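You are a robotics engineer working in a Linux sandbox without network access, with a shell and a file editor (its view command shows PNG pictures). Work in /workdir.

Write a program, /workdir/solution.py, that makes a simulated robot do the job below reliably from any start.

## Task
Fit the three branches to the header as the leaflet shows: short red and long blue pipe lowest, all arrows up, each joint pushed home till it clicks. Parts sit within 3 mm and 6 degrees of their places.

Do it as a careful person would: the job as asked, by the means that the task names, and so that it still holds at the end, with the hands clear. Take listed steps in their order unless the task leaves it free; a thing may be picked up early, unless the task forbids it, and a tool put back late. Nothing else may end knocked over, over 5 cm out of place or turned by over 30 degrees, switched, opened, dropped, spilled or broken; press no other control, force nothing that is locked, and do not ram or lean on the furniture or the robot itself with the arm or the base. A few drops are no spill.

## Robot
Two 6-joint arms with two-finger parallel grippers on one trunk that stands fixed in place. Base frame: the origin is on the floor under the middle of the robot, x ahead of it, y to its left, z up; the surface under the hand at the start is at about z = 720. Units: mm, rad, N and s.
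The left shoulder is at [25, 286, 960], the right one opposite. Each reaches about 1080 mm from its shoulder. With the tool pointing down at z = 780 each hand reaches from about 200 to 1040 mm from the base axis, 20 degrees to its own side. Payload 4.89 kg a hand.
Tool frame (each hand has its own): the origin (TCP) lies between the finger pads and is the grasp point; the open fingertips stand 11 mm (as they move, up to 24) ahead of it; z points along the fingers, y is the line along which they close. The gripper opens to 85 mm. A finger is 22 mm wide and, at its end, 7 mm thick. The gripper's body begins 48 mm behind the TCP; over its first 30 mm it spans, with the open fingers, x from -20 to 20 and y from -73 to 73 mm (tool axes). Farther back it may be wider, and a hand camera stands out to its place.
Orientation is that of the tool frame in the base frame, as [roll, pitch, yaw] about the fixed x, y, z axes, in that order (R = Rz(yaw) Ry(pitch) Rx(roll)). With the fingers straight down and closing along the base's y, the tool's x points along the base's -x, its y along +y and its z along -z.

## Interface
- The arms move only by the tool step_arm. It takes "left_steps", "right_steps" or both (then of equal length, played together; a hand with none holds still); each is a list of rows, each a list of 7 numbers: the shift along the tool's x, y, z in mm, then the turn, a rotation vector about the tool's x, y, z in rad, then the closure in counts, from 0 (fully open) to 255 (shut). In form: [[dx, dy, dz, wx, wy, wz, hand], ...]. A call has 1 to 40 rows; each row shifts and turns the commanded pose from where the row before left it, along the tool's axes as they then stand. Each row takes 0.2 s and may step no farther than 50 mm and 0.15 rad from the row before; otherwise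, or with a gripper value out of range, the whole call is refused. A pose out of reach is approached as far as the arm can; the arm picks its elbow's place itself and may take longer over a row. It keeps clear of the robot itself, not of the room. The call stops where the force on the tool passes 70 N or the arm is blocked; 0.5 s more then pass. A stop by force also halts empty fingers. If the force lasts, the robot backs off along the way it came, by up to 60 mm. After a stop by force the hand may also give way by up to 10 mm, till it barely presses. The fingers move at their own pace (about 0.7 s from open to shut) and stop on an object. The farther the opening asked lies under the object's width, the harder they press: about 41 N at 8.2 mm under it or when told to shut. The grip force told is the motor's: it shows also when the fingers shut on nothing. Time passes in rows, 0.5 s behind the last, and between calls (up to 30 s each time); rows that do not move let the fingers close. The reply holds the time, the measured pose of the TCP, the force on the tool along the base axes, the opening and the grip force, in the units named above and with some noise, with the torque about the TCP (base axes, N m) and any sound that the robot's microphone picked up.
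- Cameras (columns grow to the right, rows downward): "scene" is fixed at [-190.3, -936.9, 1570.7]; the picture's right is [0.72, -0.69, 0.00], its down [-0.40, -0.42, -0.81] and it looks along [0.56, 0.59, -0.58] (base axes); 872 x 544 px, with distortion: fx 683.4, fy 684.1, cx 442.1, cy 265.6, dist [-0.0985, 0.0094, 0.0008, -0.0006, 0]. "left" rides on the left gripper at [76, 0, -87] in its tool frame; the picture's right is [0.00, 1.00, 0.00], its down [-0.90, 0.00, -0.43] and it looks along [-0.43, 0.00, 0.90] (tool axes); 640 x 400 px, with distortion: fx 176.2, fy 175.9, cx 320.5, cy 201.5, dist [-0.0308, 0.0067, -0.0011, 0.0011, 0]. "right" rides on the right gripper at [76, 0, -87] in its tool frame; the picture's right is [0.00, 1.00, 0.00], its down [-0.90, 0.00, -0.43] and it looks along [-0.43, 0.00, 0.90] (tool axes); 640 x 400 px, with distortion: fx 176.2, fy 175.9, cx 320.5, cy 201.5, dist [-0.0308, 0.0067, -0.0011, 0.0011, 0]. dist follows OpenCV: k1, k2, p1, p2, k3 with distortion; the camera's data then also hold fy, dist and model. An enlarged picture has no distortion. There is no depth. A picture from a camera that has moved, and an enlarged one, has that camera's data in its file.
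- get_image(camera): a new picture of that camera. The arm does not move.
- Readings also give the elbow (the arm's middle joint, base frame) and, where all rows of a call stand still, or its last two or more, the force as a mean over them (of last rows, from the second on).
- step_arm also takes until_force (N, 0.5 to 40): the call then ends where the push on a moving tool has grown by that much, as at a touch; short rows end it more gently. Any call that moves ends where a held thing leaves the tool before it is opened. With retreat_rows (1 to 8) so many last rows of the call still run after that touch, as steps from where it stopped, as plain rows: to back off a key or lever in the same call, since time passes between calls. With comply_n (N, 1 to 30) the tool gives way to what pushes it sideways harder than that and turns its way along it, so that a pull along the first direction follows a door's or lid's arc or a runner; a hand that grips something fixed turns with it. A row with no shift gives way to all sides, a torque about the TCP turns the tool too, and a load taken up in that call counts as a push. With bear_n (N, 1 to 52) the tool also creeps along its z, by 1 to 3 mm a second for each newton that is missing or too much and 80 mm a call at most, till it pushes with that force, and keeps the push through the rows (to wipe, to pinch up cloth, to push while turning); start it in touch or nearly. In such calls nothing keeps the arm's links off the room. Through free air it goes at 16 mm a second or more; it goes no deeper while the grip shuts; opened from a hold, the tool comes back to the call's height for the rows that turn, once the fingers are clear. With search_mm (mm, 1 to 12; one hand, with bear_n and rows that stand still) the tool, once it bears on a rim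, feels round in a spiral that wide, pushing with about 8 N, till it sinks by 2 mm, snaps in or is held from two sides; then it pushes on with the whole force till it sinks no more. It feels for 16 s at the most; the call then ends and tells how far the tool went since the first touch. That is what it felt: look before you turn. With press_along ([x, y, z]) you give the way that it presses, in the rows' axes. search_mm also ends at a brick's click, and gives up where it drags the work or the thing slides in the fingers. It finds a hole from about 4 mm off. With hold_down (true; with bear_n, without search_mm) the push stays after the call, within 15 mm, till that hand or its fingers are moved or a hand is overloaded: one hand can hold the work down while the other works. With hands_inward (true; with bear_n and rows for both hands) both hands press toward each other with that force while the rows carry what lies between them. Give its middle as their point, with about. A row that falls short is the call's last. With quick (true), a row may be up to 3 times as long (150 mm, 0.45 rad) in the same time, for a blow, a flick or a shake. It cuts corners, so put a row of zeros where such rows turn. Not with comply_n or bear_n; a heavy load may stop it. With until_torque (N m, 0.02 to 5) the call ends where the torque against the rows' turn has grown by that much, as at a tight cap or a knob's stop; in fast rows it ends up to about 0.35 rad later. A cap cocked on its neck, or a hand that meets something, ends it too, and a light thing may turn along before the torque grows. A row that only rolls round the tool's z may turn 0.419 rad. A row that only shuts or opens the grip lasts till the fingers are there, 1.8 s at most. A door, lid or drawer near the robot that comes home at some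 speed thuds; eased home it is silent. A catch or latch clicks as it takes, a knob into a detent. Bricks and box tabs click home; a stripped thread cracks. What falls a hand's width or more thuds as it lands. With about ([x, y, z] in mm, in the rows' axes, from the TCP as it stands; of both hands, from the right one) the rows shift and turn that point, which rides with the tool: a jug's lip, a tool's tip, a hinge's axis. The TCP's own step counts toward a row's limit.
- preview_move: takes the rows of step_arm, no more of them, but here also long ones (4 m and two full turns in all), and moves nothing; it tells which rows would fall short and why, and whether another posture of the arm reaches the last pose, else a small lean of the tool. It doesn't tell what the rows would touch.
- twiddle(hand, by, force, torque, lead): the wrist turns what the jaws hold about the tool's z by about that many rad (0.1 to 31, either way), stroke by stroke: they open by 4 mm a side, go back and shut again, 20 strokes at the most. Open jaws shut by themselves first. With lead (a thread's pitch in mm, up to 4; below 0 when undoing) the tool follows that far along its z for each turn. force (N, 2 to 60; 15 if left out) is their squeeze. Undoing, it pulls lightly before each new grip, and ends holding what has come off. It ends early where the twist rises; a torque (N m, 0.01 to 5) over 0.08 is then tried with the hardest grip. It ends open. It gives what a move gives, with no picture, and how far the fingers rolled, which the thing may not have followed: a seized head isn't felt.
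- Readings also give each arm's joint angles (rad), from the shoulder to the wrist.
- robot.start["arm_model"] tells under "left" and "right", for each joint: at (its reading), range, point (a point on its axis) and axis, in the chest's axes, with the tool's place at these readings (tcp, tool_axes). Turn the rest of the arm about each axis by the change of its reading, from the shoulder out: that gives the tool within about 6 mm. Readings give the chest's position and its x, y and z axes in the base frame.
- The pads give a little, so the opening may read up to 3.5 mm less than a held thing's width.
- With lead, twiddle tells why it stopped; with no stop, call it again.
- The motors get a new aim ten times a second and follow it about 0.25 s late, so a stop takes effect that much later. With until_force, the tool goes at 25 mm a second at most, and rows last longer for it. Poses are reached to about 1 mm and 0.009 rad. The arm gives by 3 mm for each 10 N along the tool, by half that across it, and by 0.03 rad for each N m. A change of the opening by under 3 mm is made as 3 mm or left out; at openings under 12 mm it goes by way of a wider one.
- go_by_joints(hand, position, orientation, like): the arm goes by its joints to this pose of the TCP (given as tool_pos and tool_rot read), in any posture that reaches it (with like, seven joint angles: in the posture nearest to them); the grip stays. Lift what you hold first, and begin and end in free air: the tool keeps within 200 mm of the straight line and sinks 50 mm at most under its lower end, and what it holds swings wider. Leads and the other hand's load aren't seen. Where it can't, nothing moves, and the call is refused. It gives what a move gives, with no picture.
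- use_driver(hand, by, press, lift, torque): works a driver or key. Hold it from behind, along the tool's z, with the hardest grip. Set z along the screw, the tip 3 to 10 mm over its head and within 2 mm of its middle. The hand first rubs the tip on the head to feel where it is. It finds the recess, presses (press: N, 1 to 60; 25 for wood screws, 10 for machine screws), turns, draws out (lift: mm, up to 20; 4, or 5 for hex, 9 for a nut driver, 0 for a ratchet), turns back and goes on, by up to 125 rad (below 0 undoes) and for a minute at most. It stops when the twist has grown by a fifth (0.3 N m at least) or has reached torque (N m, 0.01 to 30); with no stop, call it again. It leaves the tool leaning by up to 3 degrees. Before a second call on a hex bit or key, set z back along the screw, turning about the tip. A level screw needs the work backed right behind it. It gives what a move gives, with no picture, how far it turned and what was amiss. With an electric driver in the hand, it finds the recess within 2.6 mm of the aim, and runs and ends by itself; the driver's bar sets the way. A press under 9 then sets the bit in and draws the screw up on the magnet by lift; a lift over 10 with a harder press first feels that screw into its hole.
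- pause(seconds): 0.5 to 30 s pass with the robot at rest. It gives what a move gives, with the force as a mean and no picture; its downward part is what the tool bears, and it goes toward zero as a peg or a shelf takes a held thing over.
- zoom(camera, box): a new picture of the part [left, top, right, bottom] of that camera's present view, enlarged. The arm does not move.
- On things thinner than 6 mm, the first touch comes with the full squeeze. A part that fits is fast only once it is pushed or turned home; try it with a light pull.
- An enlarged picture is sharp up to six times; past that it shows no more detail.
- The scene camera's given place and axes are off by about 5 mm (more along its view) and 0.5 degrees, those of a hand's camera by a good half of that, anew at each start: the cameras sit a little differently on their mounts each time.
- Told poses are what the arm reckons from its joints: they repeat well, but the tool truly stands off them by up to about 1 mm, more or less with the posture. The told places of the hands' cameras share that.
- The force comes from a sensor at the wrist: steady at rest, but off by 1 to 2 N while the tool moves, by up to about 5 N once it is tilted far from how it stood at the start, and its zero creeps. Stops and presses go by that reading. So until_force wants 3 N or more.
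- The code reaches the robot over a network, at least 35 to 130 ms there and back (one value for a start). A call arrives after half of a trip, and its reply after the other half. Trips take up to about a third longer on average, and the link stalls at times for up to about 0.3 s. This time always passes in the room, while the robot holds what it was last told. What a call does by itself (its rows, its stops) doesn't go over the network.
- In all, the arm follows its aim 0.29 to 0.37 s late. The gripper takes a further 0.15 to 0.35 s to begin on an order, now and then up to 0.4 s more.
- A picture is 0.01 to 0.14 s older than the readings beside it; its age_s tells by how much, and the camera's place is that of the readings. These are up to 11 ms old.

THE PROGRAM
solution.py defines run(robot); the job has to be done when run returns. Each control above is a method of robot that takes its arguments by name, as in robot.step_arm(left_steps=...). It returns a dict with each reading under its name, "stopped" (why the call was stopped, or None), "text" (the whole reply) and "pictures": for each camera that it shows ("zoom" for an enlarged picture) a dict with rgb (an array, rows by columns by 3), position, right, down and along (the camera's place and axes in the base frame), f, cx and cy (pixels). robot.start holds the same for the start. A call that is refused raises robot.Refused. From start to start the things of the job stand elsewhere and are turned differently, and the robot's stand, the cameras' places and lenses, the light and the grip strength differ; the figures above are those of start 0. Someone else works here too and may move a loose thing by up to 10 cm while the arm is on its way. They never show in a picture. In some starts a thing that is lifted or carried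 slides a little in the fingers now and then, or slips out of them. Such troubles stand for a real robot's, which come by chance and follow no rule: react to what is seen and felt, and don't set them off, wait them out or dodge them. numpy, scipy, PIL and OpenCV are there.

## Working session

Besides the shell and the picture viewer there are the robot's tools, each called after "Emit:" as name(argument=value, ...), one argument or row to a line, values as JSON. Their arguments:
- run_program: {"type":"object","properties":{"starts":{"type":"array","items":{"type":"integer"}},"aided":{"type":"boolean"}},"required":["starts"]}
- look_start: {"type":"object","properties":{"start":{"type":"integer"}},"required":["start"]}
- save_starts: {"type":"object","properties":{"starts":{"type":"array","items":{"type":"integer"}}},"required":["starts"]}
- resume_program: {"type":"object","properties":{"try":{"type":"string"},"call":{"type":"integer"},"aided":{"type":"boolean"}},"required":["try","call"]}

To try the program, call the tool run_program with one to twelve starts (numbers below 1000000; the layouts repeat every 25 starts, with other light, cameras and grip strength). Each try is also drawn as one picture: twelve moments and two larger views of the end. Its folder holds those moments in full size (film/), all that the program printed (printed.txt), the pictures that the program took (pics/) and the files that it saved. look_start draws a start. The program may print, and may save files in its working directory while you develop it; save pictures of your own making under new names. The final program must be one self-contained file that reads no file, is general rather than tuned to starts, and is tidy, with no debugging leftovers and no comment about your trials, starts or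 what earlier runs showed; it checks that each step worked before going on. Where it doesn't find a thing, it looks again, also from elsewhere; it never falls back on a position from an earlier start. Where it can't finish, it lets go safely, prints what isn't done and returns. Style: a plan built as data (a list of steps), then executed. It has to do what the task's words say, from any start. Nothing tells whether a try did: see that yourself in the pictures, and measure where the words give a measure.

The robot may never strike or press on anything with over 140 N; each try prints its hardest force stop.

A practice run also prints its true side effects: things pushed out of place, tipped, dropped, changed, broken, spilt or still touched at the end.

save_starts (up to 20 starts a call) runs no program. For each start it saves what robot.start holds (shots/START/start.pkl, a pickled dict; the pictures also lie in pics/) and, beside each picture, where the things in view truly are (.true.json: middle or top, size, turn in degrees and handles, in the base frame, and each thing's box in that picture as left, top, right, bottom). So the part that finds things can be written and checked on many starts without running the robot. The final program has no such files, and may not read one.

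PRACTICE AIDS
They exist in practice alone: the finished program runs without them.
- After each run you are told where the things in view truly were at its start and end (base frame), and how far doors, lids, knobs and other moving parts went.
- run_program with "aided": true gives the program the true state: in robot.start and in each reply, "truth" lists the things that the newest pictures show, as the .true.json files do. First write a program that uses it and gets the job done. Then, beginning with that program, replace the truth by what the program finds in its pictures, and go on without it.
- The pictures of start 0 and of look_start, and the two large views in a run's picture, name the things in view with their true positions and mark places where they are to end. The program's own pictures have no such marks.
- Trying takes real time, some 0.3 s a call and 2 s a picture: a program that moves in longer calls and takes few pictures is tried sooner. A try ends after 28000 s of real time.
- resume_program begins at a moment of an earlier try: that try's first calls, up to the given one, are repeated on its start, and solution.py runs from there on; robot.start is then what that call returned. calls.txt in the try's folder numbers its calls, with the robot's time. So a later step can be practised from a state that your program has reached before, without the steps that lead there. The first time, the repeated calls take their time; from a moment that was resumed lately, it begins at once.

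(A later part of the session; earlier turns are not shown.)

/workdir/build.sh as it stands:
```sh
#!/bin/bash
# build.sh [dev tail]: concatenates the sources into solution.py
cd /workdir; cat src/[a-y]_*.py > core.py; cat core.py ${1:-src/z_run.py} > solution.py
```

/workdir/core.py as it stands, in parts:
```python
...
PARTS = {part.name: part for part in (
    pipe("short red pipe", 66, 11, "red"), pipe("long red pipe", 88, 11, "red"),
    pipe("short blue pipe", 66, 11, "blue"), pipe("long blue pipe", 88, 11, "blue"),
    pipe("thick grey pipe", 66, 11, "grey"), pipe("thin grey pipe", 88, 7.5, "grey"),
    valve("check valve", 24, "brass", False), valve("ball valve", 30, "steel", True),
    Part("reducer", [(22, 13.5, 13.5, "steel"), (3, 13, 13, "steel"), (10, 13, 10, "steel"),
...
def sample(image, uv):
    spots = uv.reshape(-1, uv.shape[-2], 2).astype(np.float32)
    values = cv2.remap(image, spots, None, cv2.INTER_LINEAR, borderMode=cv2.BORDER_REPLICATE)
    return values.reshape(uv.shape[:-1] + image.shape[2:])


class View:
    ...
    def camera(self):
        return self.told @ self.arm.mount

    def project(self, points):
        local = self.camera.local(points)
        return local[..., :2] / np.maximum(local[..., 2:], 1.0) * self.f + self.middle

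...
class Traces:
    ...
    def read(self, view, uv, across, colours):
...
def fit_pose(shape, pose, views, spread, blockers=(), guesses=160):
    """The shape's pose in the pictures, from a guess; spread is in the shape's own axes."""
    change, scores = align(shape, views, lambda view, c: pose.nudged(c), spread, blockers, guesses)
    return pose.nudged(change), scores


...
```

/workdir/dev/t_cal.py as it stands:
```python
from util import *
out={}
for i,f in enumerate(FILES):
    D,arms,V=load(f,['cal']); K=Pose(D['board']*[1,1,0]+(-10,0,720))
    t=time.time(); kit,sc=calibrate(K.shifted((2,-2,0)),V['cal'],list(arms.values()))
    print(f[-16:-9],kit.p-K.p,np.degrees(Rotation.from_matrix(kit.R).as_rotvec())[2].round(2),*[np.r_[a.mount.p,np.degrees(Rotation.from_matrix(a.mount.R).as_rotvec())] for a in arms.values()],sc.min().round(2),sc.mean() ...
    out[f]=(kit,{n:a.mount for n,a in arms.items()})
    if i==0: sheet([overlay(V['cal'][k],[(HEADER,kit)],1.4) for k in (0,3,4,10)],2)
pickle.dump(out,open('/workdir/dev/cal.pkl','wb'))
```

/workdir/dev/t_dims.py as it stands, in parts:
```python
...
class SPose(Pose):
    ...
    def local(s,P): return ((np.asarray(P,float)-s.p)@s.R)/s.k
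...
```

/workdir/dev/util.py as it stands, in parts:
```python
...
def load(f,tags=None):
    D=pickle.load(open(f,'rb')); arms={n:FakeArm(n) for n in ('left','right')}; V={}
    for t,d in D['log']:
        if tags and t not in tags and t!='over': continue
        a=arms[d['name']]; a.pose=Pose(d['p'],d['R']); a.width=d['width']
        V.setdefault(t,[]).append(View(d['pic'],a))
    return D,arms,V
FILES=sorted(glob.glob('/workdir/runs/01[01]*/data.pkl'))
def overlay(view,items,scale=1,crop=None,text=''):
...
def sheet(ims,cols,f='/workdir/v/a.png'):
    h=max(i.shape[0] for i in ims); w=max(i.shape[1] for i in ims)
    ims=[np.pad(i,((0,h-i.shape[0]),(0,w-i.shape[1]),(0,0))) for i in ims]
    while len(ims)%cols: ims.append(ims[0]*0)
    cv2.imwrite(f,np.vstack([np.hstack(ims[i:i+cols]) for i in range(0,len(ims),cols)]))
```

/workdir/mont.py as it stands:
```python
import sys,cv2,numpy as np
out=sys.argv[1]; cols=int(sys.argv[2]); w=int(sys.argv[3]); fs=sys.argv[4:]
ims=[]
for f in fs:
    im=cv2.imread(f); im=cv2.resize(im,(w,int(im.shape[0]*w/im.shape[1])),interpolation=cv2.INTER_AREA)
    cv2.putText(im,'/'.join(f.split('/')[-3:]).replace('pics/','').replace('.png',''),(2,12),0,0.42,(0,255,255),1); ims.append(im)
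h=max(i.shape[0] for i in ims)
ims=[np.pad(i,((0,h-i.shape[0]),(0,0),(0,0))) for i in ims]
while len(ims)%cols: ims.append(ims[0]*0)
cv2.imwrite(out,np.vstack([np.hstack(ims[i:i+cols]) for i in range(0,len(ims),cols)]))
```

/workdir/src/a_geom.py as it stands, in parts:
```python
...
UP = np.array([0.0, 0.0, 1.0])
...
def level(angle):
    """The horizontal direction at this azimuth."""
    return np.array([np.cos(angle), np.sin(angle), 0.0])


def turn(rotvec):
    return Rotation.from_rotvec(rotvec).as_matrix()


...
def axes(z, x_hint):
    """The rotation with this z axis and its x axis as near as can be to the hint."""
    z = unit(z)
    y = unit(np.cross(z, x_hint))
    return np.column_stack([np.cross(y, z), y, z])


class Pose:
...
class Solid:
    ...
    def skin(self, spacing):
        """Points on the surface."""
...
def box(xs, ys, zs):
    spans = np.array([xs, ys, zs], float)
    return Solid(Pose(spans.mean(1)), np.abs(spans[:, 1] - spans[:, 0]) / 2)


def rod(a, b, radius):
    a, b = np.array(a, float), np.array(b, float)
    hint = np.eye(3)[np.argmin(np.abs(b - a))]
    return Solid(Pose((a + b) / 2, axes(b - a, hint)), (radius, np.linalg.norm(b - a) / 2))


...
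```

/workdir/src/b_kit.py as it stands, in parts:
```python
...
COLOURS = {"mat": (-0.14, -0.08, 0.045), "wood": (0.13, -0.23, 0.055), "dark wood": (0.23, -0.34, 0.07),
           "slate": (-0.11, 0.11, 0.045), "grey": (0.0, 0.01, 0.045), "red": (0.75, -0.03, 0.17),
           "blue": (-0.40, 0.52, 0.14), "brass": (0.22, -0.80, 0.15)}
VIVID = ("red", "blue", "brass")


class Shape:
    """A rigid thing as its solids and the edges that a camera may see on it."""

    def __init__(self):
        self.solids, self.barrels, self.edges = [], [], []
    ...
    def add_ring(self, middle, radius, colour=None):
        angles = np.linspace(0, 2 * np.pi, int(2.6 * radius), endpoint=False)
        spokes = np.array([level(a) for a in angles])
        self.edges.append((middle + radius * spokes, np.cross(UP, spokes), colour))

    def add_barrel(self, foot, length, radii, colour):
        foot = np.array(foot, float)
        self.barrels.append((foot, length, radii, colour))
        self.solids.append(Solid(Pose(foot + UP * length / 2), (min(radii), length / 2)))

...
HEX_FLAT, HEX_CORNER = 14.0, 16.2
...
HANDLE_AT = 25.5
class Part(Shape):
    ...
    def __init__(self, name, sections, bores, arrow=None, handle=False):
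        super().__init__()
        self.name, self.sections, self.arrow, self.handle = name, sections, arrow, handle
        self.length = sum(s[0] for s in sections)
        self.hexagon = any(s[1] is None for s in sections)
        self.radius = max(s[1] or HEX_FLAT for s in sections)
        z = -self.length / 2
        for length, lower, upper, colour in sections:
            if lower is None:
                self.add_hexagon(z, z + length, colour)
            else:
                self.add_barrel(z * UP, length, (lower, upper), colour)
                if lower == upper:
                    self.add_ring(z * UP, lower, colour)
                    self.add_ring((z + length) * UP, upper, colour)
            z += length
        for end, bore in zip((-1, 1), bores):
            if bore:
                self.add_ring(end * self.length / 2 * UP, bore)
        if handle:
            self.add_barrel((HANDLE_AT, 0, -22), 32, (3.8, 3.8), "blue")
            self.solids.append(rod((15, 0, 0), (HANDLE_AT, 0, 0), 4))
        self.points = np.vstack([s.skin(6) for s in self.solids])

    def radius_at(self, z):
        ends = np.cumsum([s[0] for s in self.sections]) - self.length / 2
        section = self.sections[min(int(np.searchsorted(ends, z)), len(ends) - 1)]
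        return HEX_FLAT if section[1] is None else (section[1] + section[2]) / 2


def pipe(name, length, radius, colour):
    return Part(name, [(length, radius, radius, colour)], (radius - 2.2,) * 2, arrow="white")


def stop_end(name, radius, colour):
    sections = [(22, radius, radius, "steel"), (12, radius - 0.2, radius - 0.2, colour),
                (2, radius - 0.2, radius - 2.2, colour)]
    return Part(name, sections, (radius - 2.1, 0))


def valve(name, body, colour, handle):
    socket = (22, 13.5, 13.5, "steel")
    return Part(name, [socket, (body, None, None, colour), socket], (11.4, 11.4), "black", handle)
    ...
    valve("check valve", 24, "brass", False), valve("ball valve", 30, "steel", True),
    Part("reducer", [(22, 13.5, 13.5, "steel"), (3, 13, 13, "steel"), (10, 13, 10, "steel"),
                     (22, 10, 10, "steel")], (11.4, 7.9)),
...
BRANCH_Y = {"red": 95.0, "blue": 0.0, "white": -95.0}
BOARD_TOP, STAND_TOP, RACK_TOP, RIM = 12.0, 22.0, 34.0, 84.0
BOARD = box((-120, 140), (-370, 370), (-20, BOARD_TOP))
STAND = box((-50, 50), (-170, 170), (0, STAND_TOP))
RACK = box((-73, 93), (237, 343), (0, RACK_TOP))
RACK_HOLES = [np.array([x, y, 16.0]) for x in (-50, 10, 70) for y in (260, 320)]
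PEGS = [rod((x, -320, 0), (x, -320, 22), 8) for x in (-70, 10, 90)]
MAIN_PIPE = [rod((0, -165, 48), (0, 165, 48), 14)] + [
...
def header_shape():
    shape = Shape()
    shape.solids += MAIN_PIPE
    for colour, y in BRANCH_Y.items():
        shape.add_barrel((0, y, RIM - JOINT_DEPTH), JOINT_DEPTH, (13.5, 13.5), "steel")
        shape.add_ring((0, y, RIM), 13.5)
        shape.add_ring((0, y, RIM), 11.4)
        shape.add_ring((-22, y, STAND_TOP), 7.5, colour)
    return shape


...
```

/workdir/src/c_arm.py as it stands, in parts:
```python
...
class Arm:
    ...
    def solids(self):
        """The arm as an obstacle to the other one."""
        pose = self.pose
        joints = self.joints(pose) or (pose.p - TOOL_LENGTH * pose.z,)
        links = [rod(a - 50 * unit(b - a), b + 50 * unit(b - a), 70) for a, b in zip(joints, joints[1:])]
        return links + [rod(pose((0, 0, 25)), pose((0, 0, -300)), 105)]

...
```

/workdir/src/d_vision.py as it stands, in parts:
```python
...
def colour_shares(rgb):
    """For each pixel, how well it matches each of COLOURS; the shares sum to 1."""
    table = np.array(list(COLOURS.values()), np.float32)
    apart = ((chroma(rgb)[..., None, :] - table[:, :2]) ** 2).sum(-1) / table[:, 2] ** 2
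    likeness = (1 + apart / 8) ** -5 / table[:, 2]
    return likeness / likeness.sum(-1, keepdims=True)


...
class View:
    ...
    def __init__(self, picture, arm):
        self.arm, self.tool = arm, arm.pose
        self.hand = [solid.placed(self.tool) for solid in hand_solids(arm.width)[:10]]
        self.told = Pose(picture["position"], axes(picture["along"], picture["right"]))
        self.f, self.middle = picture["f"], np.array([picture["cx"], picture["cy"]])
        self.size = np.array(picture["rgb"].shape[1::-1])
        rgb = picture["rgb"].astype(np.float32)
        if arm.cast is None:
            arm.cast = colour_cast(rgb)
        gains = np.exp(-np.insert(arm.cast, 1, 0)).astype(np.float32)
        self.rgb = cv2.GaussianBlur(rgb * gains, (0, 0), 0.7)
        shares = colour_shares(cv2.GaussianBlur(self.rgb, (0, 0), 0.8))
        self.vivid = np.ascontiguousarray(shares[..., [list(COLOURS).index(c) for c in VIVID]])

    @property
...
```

```bash
cd /workdir && python3 - <<'E'
import re
s=open('src/b_kit.py').read()
s=s.replace("12.0, 22.0, 34.0, 84.0","12.0, 24.0, 34.0, 84.0")
s=s.replace("RACK = box((-73, 93), (237, 343), (0, RACK_TOP))","RACK = box((-74, 94), (236, 344), (0, RACK_TOP))")
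s=s.replace("PEGS = [rod((x, -320, 0), (x, -320, 22), 8) for x in (-70, 10, 90)]","PEGS = [rod((x, -320, 0), (x, -320, 24.5), 9) for x in (-65, 10, 85)]")
s=s.replace("shape.add_ring((0, y, RIM), 11.4)","shape.add_ring((0, y, RIM - 0.4), 11.55)")
s=s.replace("shape.add_ring((-22, y, STAND_TOP), 7.5, colour)","shape.add_ring((-24, y, STAND_TOP + 0.6), 8, colour)")
open('src/b_kit.py','w').write(s)
E
./build.sh; cd dev; python3 t_cal.py; ls ../runs/010_start25 ../runs/010_start25/pics | head -80
```

```text
start25 [ 0.11 -0.05  0.24] -0.09 [ 0.17 -0.17  1.03 -0.25 -0.31  0.61] [-2.26 -1.57 -4.71 -0.14  0.22  0.1 ] 0.61 0.72 0.9 [ 0.04 -0.09]
start26 [ 0.06 -0.13 -0.09] 0.13 [-0.53 -1.51 -0.89 -0.18 -0.04  0.01] [ 0.69 -4.57 -5.52 -0.05  0.07  0.07] 0.71 0.78 0.9 [ 0.07 -0.09]
start27 [0.02 0.57 0.06] 0.02 [-0.78 -2.07  5.88  0.14 -0.33  0.35] [ 0.57  1.75  1.79 -0.11  0.13  0.21] 0.7 0.77 0.9 [-0.02 -0.03]
start28 [-0.06  0.07  0.16] -0.03 [-1.23  0.87  4.64 -0.19  0.07  0.  ] [ 2.98  2.55 -1.64  0.19  0.09 -0.27] 0.65 0.74 0.8 [ 0.06 -0.04]
start29 [-0.09  0.78 -0.08] -0.02 [-0.17 -0.15 -4.62 -0.24  0.33 -0.07] [-0.16  1.57  3.74 -0.06  0.38 -0.12] 0.74 0.79 0.8 [-0.02 -0.03]
start30 [ 0.01 -0.17 -0.17] -0.01 [-3.23  2.77 -1.62 -0.07  0.07 -0.09] [ 1.16  0.19 -0.83  0.    0.05  0.18] 0.64 0.76 0.9 [-0.01  0.01]
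start31 [0.78 0.11 0.08] 0.11 [-2.77 -0.43 -0.6   0.3  -0.12 -0.05] [-1.45 -2.23  4.78 -0.32 -0.2   0.05] 0.7 0.77 0.9 [-0.02  0.01]
start32 [0.36 0.48 0.2 ] 0.01 [ 1.82 -1.64 -4.41 -0.1   0.03  0.15] [ 0.92  0.66  2.76  0.18 -0.14  0.09] 0.72 0.77 0.8 [-0.01  0.03]
start33 [0.96 0.31 1.06] 0.0 [ 0.34  0.32  0.65  0.11 -0.35  0.07] [-2.52 -2.01  3.07 -0.55  0.3  -0.35] 0.66 0.74 0.8 [-0.01 -0.02]
start34 [-0.04  0.93  0.61] 0.13 [ 0.34 -2.38 -3.14 -0.41 -0.27 -0.4 ] [-2.65 -0.68 -5.38  0.01  0.27 -0.02] 0.7 0.76 0.8 [ 0.03 -0.08]
start35 [ 0.9   0.01 -0.02] 0.12 [ 1.48  0.97  3.15  0.04  0.14 -0.03] [ 1.78  0.95  3.97 -0.04  0.14 -0.3 ] 0.67 0.76 0.8 [ 0.06 -0.04]
start36 [ 0.48 -0.15 -0.29] 0.12 [-2.22  2.29  5.29  0.01  0.14  0.15] [-0.15 -0.02  3.39 -0.24 -0.08 -0.22] 0.64 0.75 0.8 [ 0.04 -0.06]
../runs/010_start25:
calls.txt
data.pkl
film
film.png
pics
printed.txt
solution.py

../runs/010_start25/pics:
000_left.json
000_left.png
000_right.json
000_right.png
000_scene.json
000_scene.png
002_zoom.json
002_zoom.png
004_zoom.json
004_zoom.png
008_zoom.json
008_zoom.png
011_zoom.json
011_zoom.png
014_zoom.json
014_zoom.png
016_zoom.json
016_zoom.png
019_zoom.json
019_zoom.png
022_zoom.json
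022_zoom.png
025_zoom.json
025_zoom.png
027_zoom.json
027_zoom.png
029_zoom.json
029_zoom.png
032_zoom.json
032_zoom.png
034_zoom.json
034_zoom.png
036_zoom.json
036_zoom.png
039_zoom.json
039_zoom.png
041_zoom.json
041_zoom.png
043_zoom.json
043_zoom.png
046_zoom.json
046_zoom.png
048_zoom.json
048_zoom.png
051_zoom.json
051_zoom.png
053_zoom.json
053_zoom.png
055_zoom.json
055_zoom.png
058_zoom.json
058_zoom.png
060_zoom.json
060_zoom.png
065_zoom.json
065_zoom.png
068_zoom.json
068_zoom.png
071_zoom.json
071_zoom.png
073_zoom.json
073_zoom.png
076_zoom.json
076_zoom.png
079_zoom.json
079_zoom.png
082_zoom.json
082_zoom.png
084_zoom.json
084_zoom.png
```

View /workdir/start0/pics/000_scene.png

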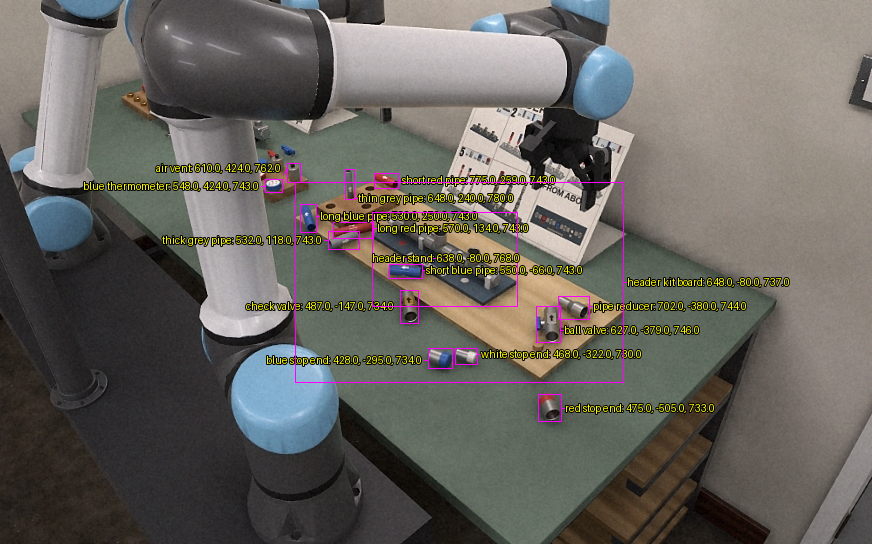

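```bash
cd /workdir/dev && cat > t_parts.py <<'E'
from util import *
import sys
CAL=pickle.load(open('cal.pkl','rb'))
D,arms,V=load(FILES[0])
for n,t in D['truth'].items(): print(n,{k:v for k,v in t.items() if k not in('name','box')})
E
python3 t_parts.py; cd ..; python3 mont.py v/a.png 2 640 runs/010_start25/pics/002_zoom.png runs/010_start25/pics/004_zoom.png runs/010_start25/pics/025_zoom.png runs/010_start25/pics/027_zoom.png
```

```text
short red pipe {'centre': [775.0, 260.0, 743.0], 'size': [22.0, 22.0, 66.0], 'yaw': 6.0, 'tilt': 90, 'foot_top_z': [730.0, 756.0]}
check valve {'centre': [487.0, -147.0, 734.0], 'size': [28.0, 32.0, 68.0], 'yaw': 144.0, 'tilt': 90, 'foot_top_z': [713.0, 755.0]}
long red pipe {'centre': [570.0, 134.0, 743.0], 'size': [22.0, 22.0, 88.0], 'yaw': -113.0, 'tilt': 90, 'foot_top_z': [730.0, 756.0]}
red stop end {'centre': [475.0, -505.0, 733.0], 'size': [27.0, 27.0, 36.0], 'yaw': -33.0, 'tilt': 90, 'foot_top_z': [714.0, 752.0]}
long blue pipe {'centre': [529.0, 250.0, 743.0], 'size': [22.0, 22.0, 88.0], 'yaw': -26.0, 'tilt': 90, 'foot_top_z': [730.0, 756.0]}
ball valve {'centre': [627.0, -379.0, 746.0], 'size': [28.0, 45.0, 74.0], 'yaw': 130.0, 'tilt': 90, 'foot_top_z': [730.0, 762.0]}
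short blue pipe {'centre': [550.0, -65.0, 743.0], 'size': [22.0, 22.0, 66.0], 'yaw': 36.0, 'tilt': 90, 'foot_top_z': [729.0, 757.0]}
blue stop end {'centre': [428.0, -295.0, 734.0], 'size': [27.0, 27.0, 36.0], 'yaw': 19.0, 'tilt': 90, 'foot_top_z': [716.0, 751.0]}
thick grey pipe {'centre': [532.0, 118.0, 743.0], 'size': [22.0, 22.0, 66.0], 'yaw': 81.0, 'tilt': 90, 'foot_top_z': [730.0, 756.0]}
pipe reducer {'centre': [702.0, -380.0, 744.0], 'size': [27.0, 27.0, 57.0], 'yaw': 23.0, 'tilt': 96, 'foot_top_z': [726.0, 763.0]}
thin grey pipe {'centre': [648.0, 240.0, 780.0], 'size': [15.0, 15.0, 88.0], 'yaw': -90.0, 'tilt': 0, 'foot_top_z': [736.0, 824.0]}
white stop end {'centre': [468.0, -321.0, 730.0], 'size': [20.0, 20.0, 36.0], 'yaw': -158.0, 'tilt': 90, 'foot_top_z': [719.0, 741.0]}
header stand {'centre': [638.0, -80.0, 768.0], 'size': [340.0, 100.0, 72.0], 'yaw': -90.0, 'tilt': 0, 'foot_top_z': [732.0, 804.0]}
header kit board {'centre': [648.0, -80.0, 737.0], 'size': [740.0, 260.0, 34.0], 'yaw': -90.0, 'tilt': 0, 'foot_top_z': [720.0, 754.0]}
air vent {'centre': [610.0, 424.0, 762.0], 'size': [29.0, 29.0, 57.0], 'yaw': -90.0, 'tilt': 0, 'foot_top_z': [734.0, 791.0]}
blue thermometer {'centre': [548.0, 424.0, 743.0], 'size': [40.0, 40.0, 34.0], 'yaw': -90.0, 'tilt': 0, 'foot_top_z': [726.0, 760.0]}
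square parts block {'centre': [579.0, 460.0, 733.0], 'size': [120.0, 110.0, 26.0], 'yaw': -90.0, 'tilt': 0, 'foot_top_z': [720.0, 746.0]}
```

View /workdir/v/a.png

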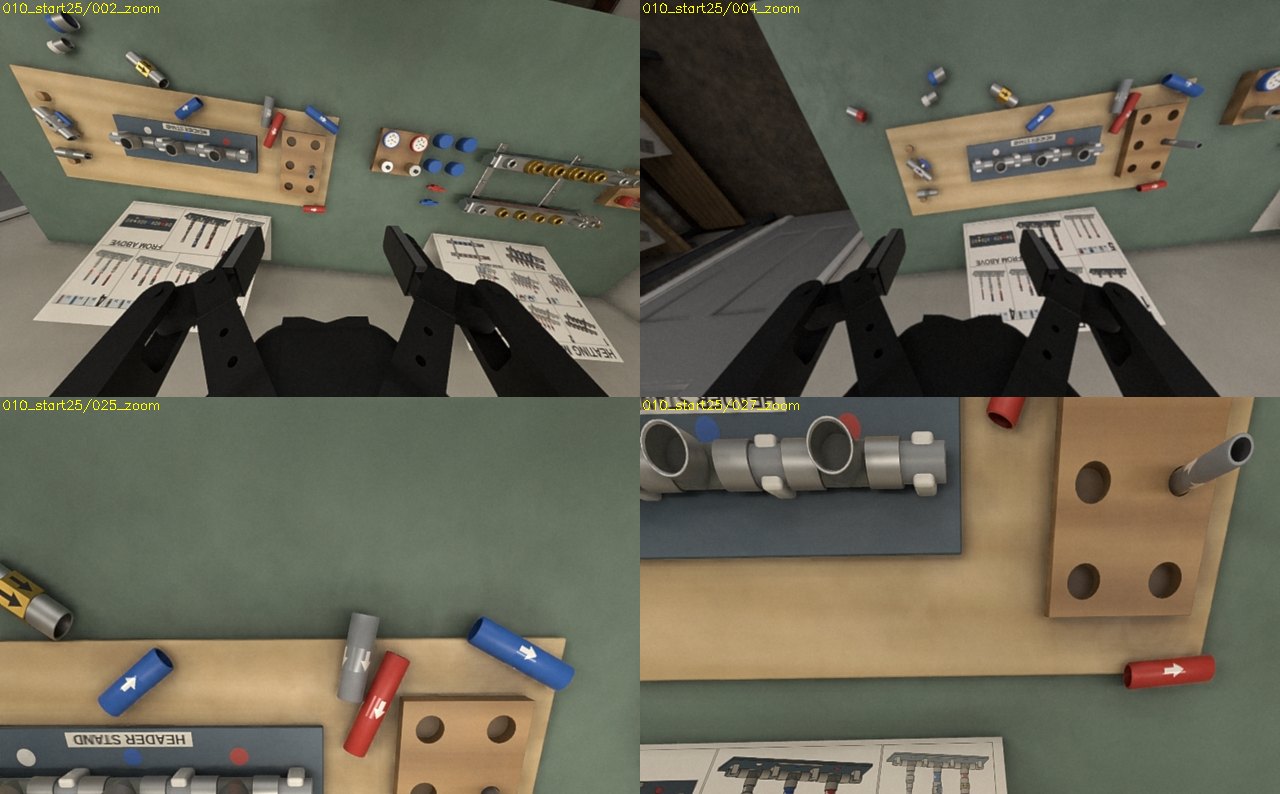

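```bash
cd /workdir/dev && cat > t_parts.py <<'E'
from util import *
import sys
CAL=pickle.load(open('cal.pkl','rb'))
def tname(n): return 'pipe reducer' if n=='reducer' else n
def get(f):
    D,arms,V=load(f); kit,m=CAL[f]
    for n,a in arms.items(): a.mount=m[n]
    return D,arms,V,kit
def brute(part,t,views):
    best=[]
    c=np.array(t['centre'])
    for s in (1,-1):
        a=level(np.radians(t['yaw']+90*s))
        if t['tilt']<20 or t['tilt']>160: a=UP*s
        for spin in (np.arange(0,6.28,0.52) if part.handle else [0,.52] if part.hexagon else [0]):
            pose=Pose(c,axes(a,UP+.01*level(1))@turn(UP*spin))
            p,sc=fit_pose(part,pose,views,(1.5,1.5,1.5,.1,.1,.2 if part.hexagon else 1e-3),guesses=30)
            best.append((sc.mean(),p))
    best.sort(key=lambda b:-b[0]); return best[0]
if __name__=='__main__':
    f=FILES[int(sys.argv[1])]; D,arms,V,kit=get(f); ims=[]
    for n,part in PARTS.items():
        if len(sys.argv)>2 and not any(k in n for k in sys.argv[2:]): continue
        t=D['truth'][tname(n)]; views=V[tname(n)]
        sc,p=brute(part,t,views); print(n,sc.round(2),p.p-t['centre'],np.degrees(np.arccos(p.z[2])).round(1),t['tilt'])
        for v in views: ims.append(overlay(v,[(part,p)],2,(400,400) if len(sys.argv)>2 else (320,320)))
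    sheet(ims,4 if len(sys.argv)>2 else 6)
E
python3 t_parts.py 0 valve reducer end
```

```text
check valve 0.79 [ 0.32 -0.2   0.09] 90.4 90
ball valve 0.76 [ 4.58 -5.02  0.27] 89.9 90
reducer 0.16 [-1.83 -0.06  0.71] 88.8 96
red stop end 0.7 [ 0.93 -0.25  1.25] 89.2 90
blue stop end 0.67 [ 0.51 -0.61  0.46] 89.5 90
white stop end 0.67 [ 0.53 -0.99  1.21] 89.4 90
```

View /workdir/v/a.png

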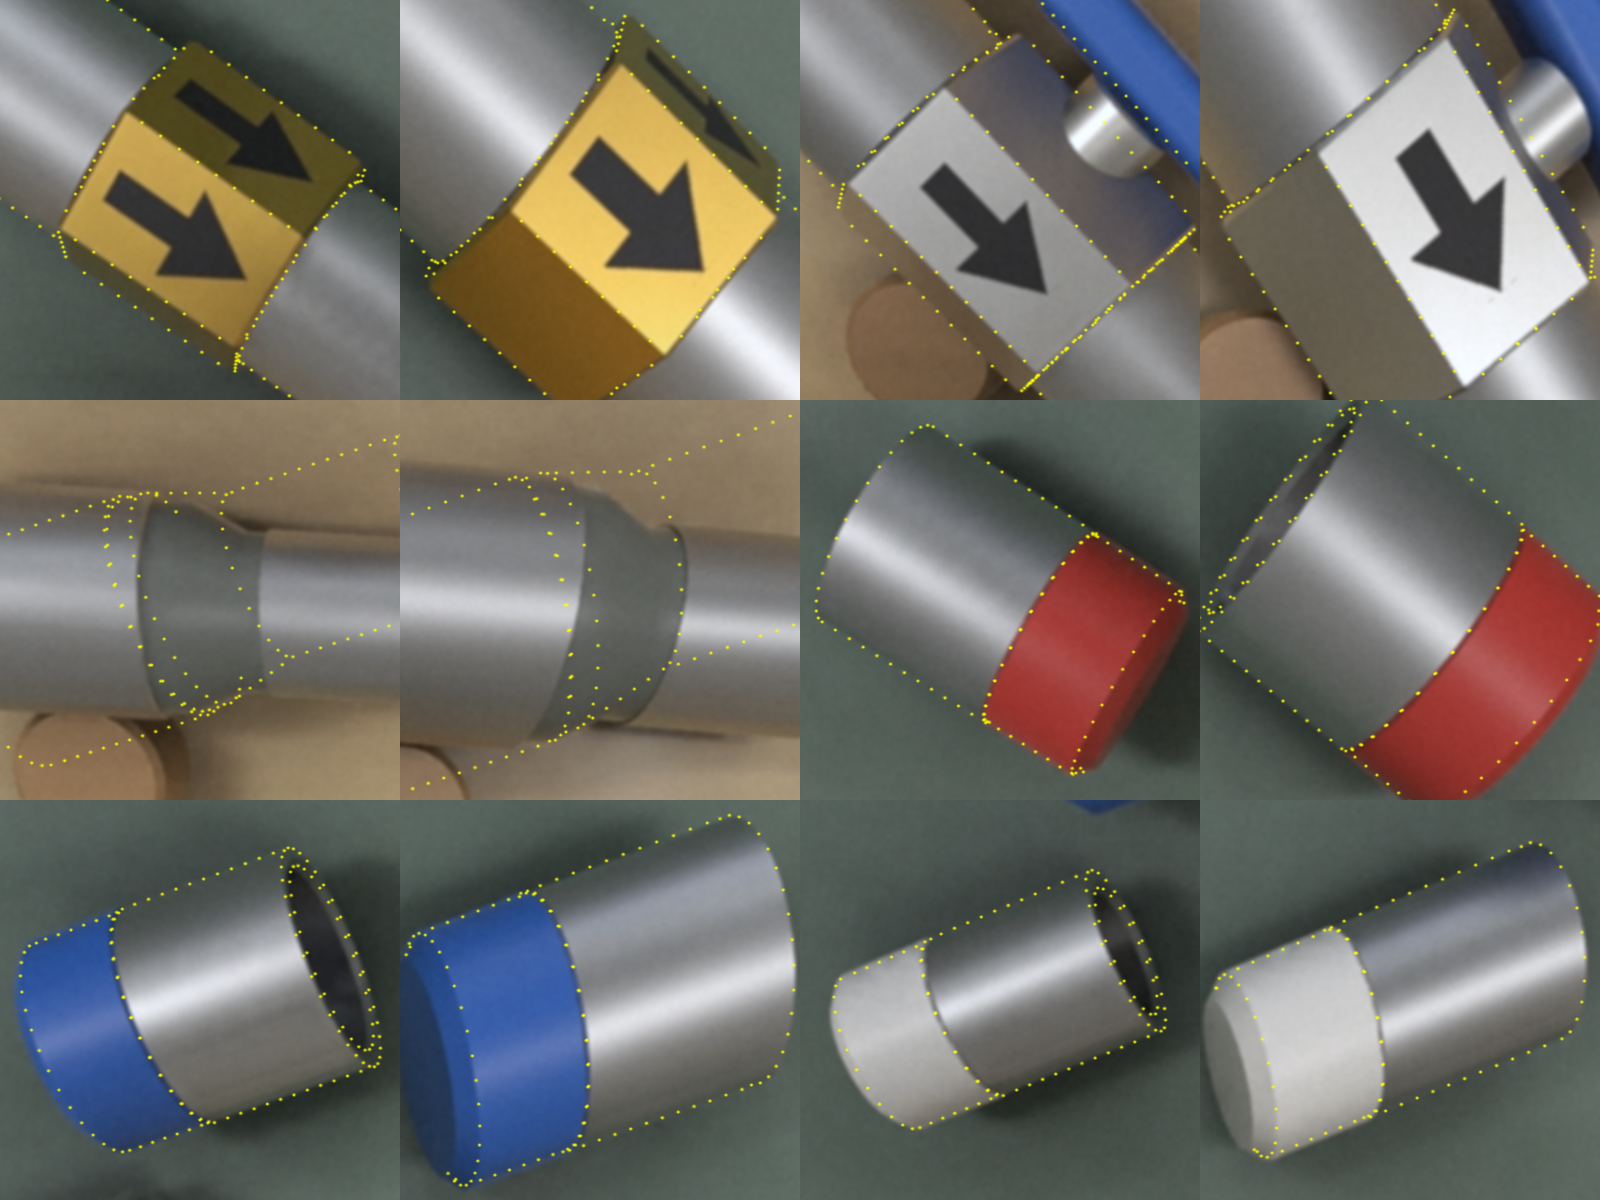

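```bash
cd /workdir/dev && python3 - <<'E'
s=open('t_parts.py').read()
s=s.replace("""    for s in (1,-1):
        a=level(np.radians(t['yaw']+90*s))
        if t['tilt']<20 or t['tilt']>160: a=UP*s
""","""    for s,d in product((1,-1),(0,) if t['tilt'] in (0,90,180) else range(-80,90,15)):
        a=level(np.radians(t['yaw']+90*s+d))
        if t['tilt']<20 or t['tilt']>160: a=UP*s
""")
open('t_parts.py','w').write(s)
E
cat > t_p2.py <<'E'
from t_parts import *
ims=[]
for i in (0,1,2,3,5,6):
    D,arms,V,kit=get(FILES[i])
    for n in ('ball valve','reducer'):
        part=PARTS[n]; t=D['truth'][tname(n)]; views=V[tname(n)]
        sc,p=brute(part,t,views); print(n,sc.round(2),p.local(t['centre']),np.degrees(np.arccos(p.z[2])).round(1),t['tilt'],p.x)
        for v in views: ims.append(overlay(v,[(part,p)],1,(400,330)))
sheet(ims[:16],4)
E
python3 t_p2.py
```

```text
ball valve 0.76 [ 3.17  6.01 -0.26] 89.9 90 [-0.28  0.33 -0.9 ]
reducer 0.58 [-0.16 -0.83 -0.07] 95.2 96 [0.02 0.09 1.  ]
ball valve 0.73 [ 2.92  5.28 -0.01] 89.6 90 [ 0.   -0.31 -0.95]
reducer 0.5 [-0.19  0.02  0.13] 95.0 96 [ 0.09 -0.01  1.  ]
ball valve 0.63 [ 5.69 -0.02  0.99] 89.9 90 [ 0.49 -0.16  0.86]
reducer 0.67 [ 0.41 -0.53 -0.36] 95.1 96 [-0.07  0.05  1.  ]
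ball valve 0.65 [6.78 0.06 0.08] 77.3 103 [-0.39  0.88  0.25]
reducer 0.56 [-0.08 -0.04  0.08] 95.6 96 [-0.03  0.09  1.  ]
ball valve 0.7 [ 6.34  0.2  -0.18] 90.1 90 [-0.46  0.89  0.  ]
reducer 0.64 [ 0.46 -0.13  0.92] 95.5 96 [-0.06 -0.08  1.  ]
ball valve 0.77 [ 6.39 -0.12  0.44] 90.2 90 [-0.06  1.    0.06]
reducer 0.57 [-0.92 -1.5   0.53] 95.6 96 [-0.02  0.09  1.  ]
```

View /workdir/v/a.png

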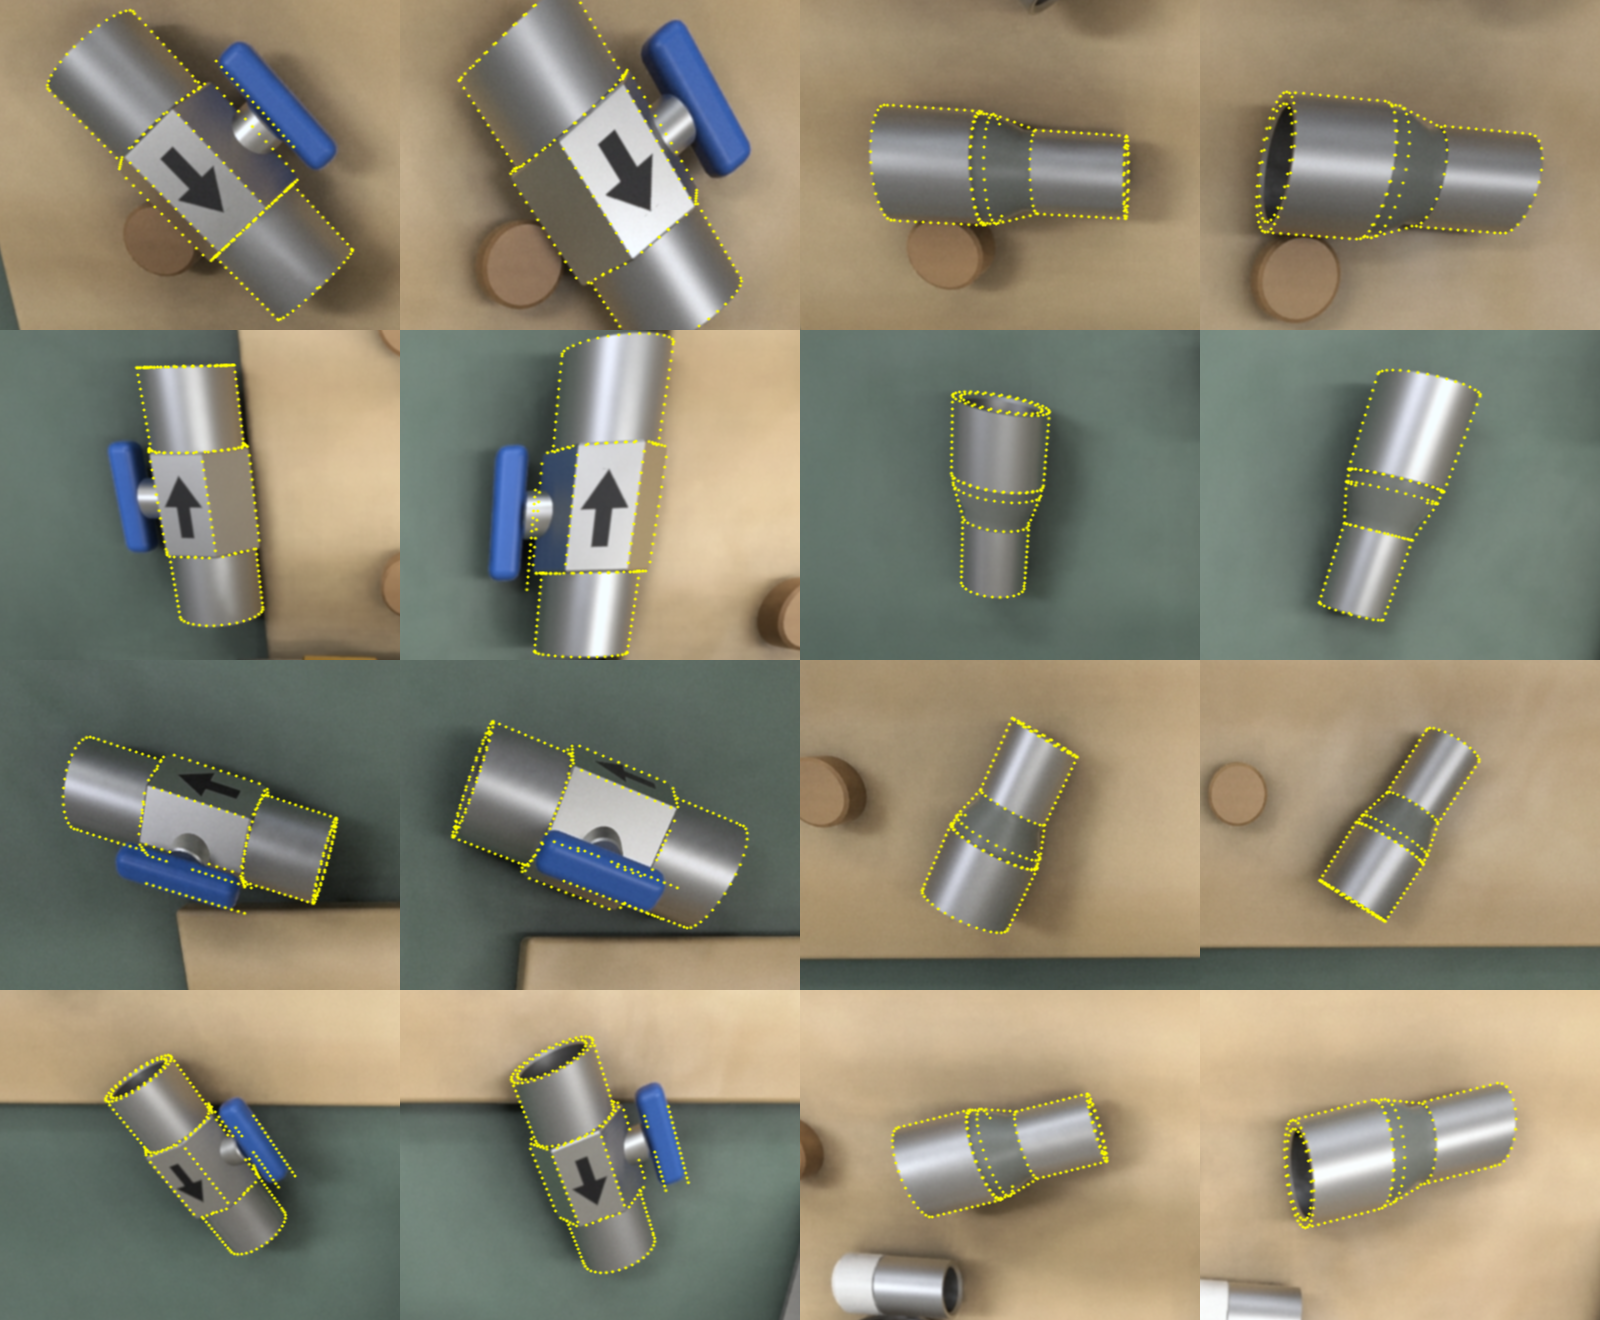

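```bash
cd /workdir && python3 - <<'E'
s=open('src/b_kit.py').read()
s=s.replace("""            self.add_barrel((HANDLE_AT, 0, -22), 32, (3.8, 3.8), "blue")
            self.solids.append(rod((15, 0, 0), (HANDLE_AT, 0, 0), 4))""","""            self.add_barrel((HANDLE_AT, 0, -15), 30, (3.9, 3.9), "blue")
            self.solids += [rod((15, 0, 0), (HANDLE_AT, 0, 0), 4.5),
                            box((HANDLE_AT - 2.5, HANDLE_AT + 2.5), (-2.7, 2.7), (-16.5, 16.5))]""")
s=s.replace("""(3, 13, 13, "steel"), (10, 13, 10, "steel"),""","""(4, 13.1, 12.9, "steel"), (9, 12.9, 9.7, "steel"),""")
open('src/b_kit.py','w').write(s)
E
./build.sh; cd dev; cat > t_truth.py <<'E'
from t_parts import *
out={}
for f in FILES:
    D,arms,V,kit=get(f); out[f]={}; row=[]
    for n,part in PARTS.items():
        t=D['truth'].get(tname(n))
        if t is None or tname(n) not in V: row.append('--'); continue
        sc,p=brute(part,t,V[tname(n)]); out[f][n]=p; row.append('%.2f/%.1f'%(sc,np.linalg.norm(p.p+(6.3*p.x if part.handle else 0)-t['centre'])))
    print(f[-16:-9],*row,flush=True)
pickle.dump(out,open('poses.pkl','wb'))
E
time python3 t_truth.py
cat > t_unwrap.py <<'E'
from t_parts import *
PO=pickle.load(open('poses.pkl','rb'))
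rows=[]
for f in FILES[:6]:
    D,arms,V,kit=get(f); row=[]
    for n,part in PARTS.items():
        if not part.arrow or n not in PO[f]: continue
        p=PO[f][n]; col=[]
        for v in V[tname(n)]:
            e=p.local(v.camera.p); ph=np.arctan2(e[1],e[0])+np.linspace(-1.4,1.4,120); z=np.linspace(16,-16,128)
            r=part.radius if not part.hexagon else HEX_FLAT/np.cos((ph%(np.pi/3))-np.pi/6)
            P=np.stack(np.broadcast_arrays(r*np.cos(ph),r*np.sin(ph),z[:,None]),-1)
            col.append(np.clip(sample(v.rgb,v.project(p(P))),0,255).astype(np.uint8)[...,::-1])
        row.append(np.pad(np.vstack(col),((0,4),(0,4),(0,0))))
    rows.append(np.hstack(row))
sheet(rows,2)
E
python3 t_unwrap.py
```

```text
start25 0.87/1.3 0.88/1.2 0.78/1.2 0.94/0.8 0.80/1.4 0.61/1.7 0.79/0.4 0.77/6.8 0.62/0.8 0.70/1.6 0.67/0.9 0.67/1.7
start26 0.84/0.9 0.88/0.4 0.87/1.0 0.99/0.5 0.77/0.2 0.67/1.4 0.67/1.0 0.74/0.3 0.54/0.1 0.44/6.0 0.80/0.7 0.78/1.3
start27 0.88/0.4 0.90/0.2 0.88/0.7 0.97/0.8 0.72/0.4 0.71/0.9 0.17/2.6 0.66/1.2 0.72/0.8 0.76/1.5 0.75/0.7 0.71/1.3
start28 0.78/0.4 0.82/0.2 0.86/0.9 0.88/0.4 0.75/0.6 0.72/1.2 0.19/2.8 0.66/0.5 0.59/0.1 0.74/1.4 0.76/1.3 0.72/0.8
start29 0.89/0.8 0.95/0.9 0.87/1.1 0.95/1.1 0.76/0.8 0.72/2.3 0.80/1.5 0.12/7.5 0.64/0.7 0.72/1.3 0.76/0.2 0.75/1.2
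start30 0.94/0.4 0.93/0.8 0.90/0.5 1.02/0.9 0.76/0.6 0.73/1.0 0.17/2.1 0.71/0.3 0.69/1.0 0.74/0.2 0.75/0.8 0.71/1.0
start31 0.96/0.8 0.99/1.0 0.87/0.9 0.99/1.0 0.81/0.9 0.70/1.5 0.13/1.5 0.79/0.5 0.61/1.8 0.77/1.0 0.75/1.3 0.84/0.8
start32 0.85/0.5 0.89/0.7 0.84/0.7 0.94/1.0 0.71/1.0 0.70/0.7 0.72/1.3 0.68/1.0 0.66/1.2 0.77/1.4 0.78/1.3 0.69/1.8
start33 0.91/1.1 0.99/1.4 0.85/1.6 0.91/1.4 0.69/2.0 0.70/1.7 0.20/6.4 0.56/7.3 0.63/1.9 0.72/1.6 0.77/1.2 0.87/1.6
start34 0.85/1.6 0.84/0.8 0.84/1.7 0.87/2.1 0.64/1.2 0.67/2.1 0.74/1.7 0.61/9.7 0.68/2.1 0.77/1.4 0.74/1.5 0.72/1.4
start35 0.95/0.4 0.84/0.8 0.87/0.8 0.77/1.0 0.68/1.2 0.66/1.3 0.72/0.9 0.36/3.9 0.72/0.9 0.58/0.8 0.74/0.5 0.70/0.8
start36 0.86/0.3 0.91/0.8 0.78/0.8 0.87/0.6 0.66/0.4 0.63/1.7 0.74/0.2 0.61/0.8 0.67/0.8 0.73/1.1 0.72/0.6 0.73/0.4
real	1m37.823s
user	1m37.356s
sys	0m0.542s
```

View /workdir/v/a.png

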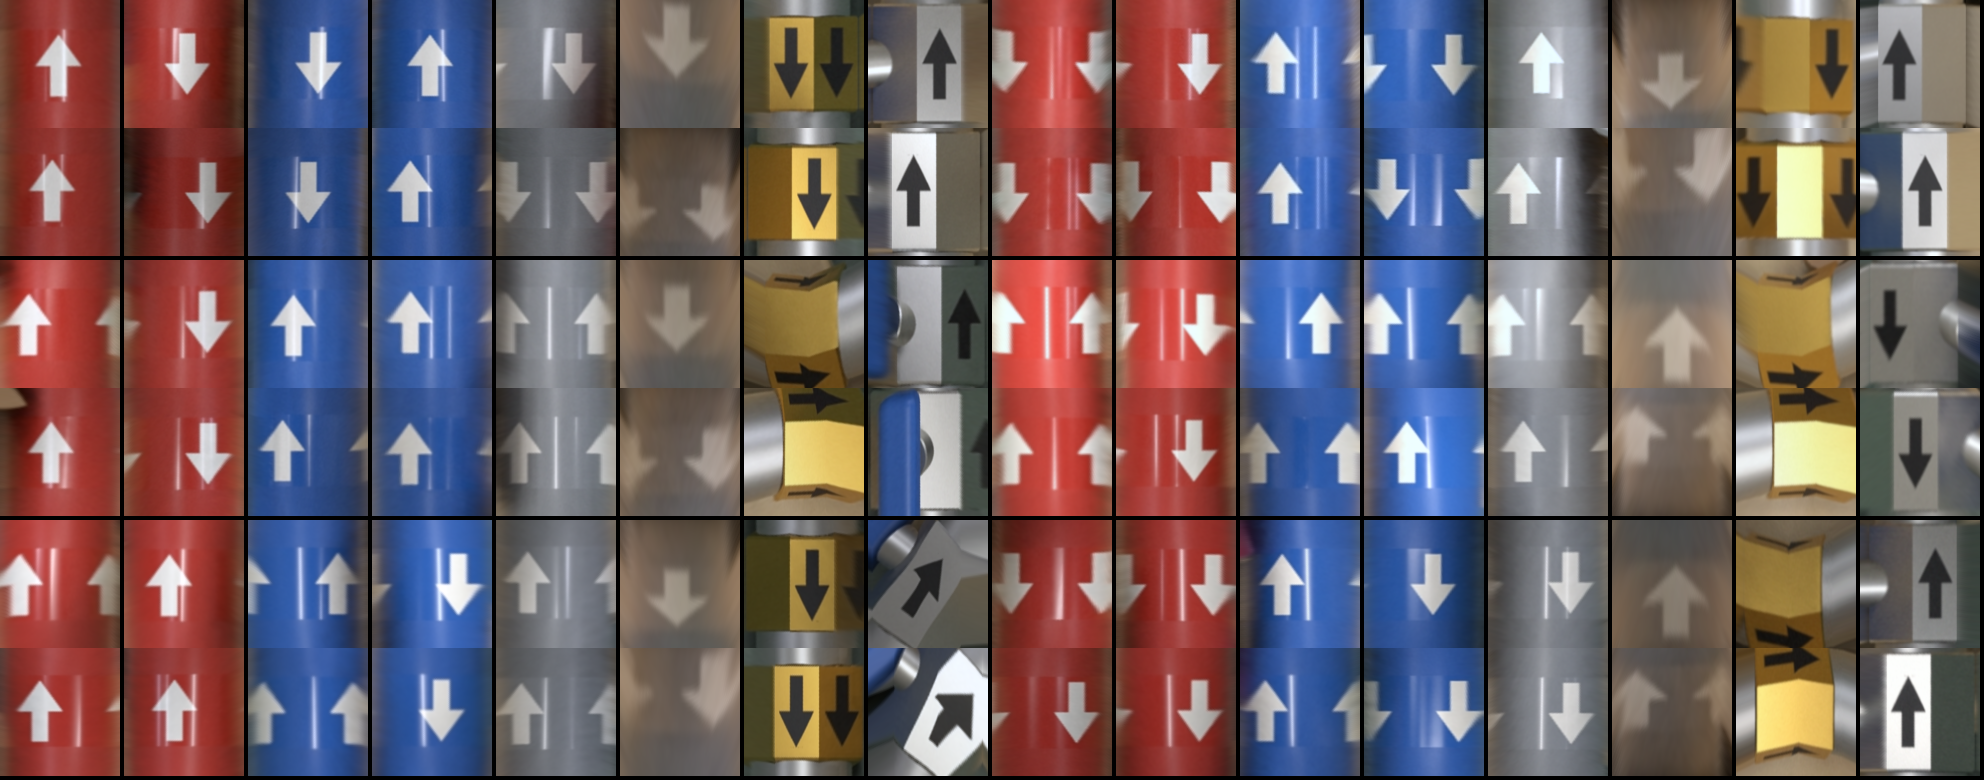

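```bash
cd /workdir && python3 - <<'E'
s=open('src/b_kit.py').read()
s=s.replace("""        self.points = np.vstack([s.skin(6) for s in self.solids])

""","""        self.points = np.vstack([s.skin(6) for s in self.solids])
        self.coat = self.paint()

    def paint(self):
        \"\"\"Points on the part's side, their normals and the index of their colour.\"\"\"
        spots = [((self.radius_at(z) * level(a) + z * UP), level(a), self.section_at(z)[3])
                 for z in np.arange(2.5 - self.length / 2, self.length / 2 - 2, 3.0)
                 for a in np.arange(0, 2 * np.pi, np.pi / 12)
                 if not (self.arrow == "white" and abs(z) < 9)]
        if self.handle:
            spots += [((HANDLE_AT, 0, z) + 2.5 * level(a), level(a), "blue")
                      for z in range(-12, 13, 3) for a in np.arange(0, 2 * np.pi, np.pi / 4)]
        points, normals, colours = zip(*spots)
        return np.array(points), np.array(normals), np.array([colour_index(c) for c in colours])

    def section_at(self, z):
        ends = np.cumsum([s[0] for s in self.sections]) - self.length / 2
        return self.sections[min(int(np.searchsorted(ends, z)), len(ends) - 1)]

""")
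s=s.replace("""        ends = np.cumsum([s[0] for s in self.sections]) - self.length / 2
        section = self.sections[min(int(np.searchsorted(ends, z)), len(ends) - 1)]
        return HEX_FLAT""","""        section = self.section_at(z)
        return HEX_FLAT""")
s=s.replace('''VIVID = ("red", "blue", "brass")
''','''VIVID = ("red", "blue", "brass")


def colour_index(name):
    """The place in COLOURS; steel and white count as grey."""
    return list(COLOURS).index(name if name in COLOURS else "grey")
''')
open('src/b_kit.py','w').write(s)
s=open('src/d_vision.py').read()
s=s.replace("""        shares = colour_shares(cv2.GaussianBlur(self.rgb, (0, 0), 0.8))
        self.vivid = np.ascontiguousarray(shares[..., [list(COLOURS).index(c) for c in VIVID]])
""","""        self.shares = colour_shares(cv2.GaussianBlur(self.rgb, (0, 0), 0.8)).astype(np.float32)
        self.vivid = np.ascontiguousarray(self.shares[..., [colour_index(c) for c in VIVID]])
""")
open('src/d_vision.py','w').write(s)
E
./build.sh; cd dev; cat > t_cls.py <<'E'
from t_parts import *
PAL=np.array([(90,140,90),(110,190,230),(40,90,160),(140,90,60),(255,255,255),(0,0,255),(255,0,0),(0,255,255)],np.float32)
ims=[]
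for i in (1,6,10):
    D,arms,V,kit=get(FILES[i])
    for v in [V['over'][0],V['survey'][4],V['survey'][6]]:
        ims.append(np.clip(v.rgb,0,255).astype(np.uint8)[...,::-1])
    for v in [V['over'][0],V['survey'][4],V['survey'][6]]:
        ims.append((v.shares@PAL).astype(np.uint8))
ims=[cv2.resize(i,None,fx=.8,fy=.8,interpolation=cv2.INTER_AREA) for i in ims]
sheet(ims,3)
E
python3 t_cls.py
```

```text
(no output)
```

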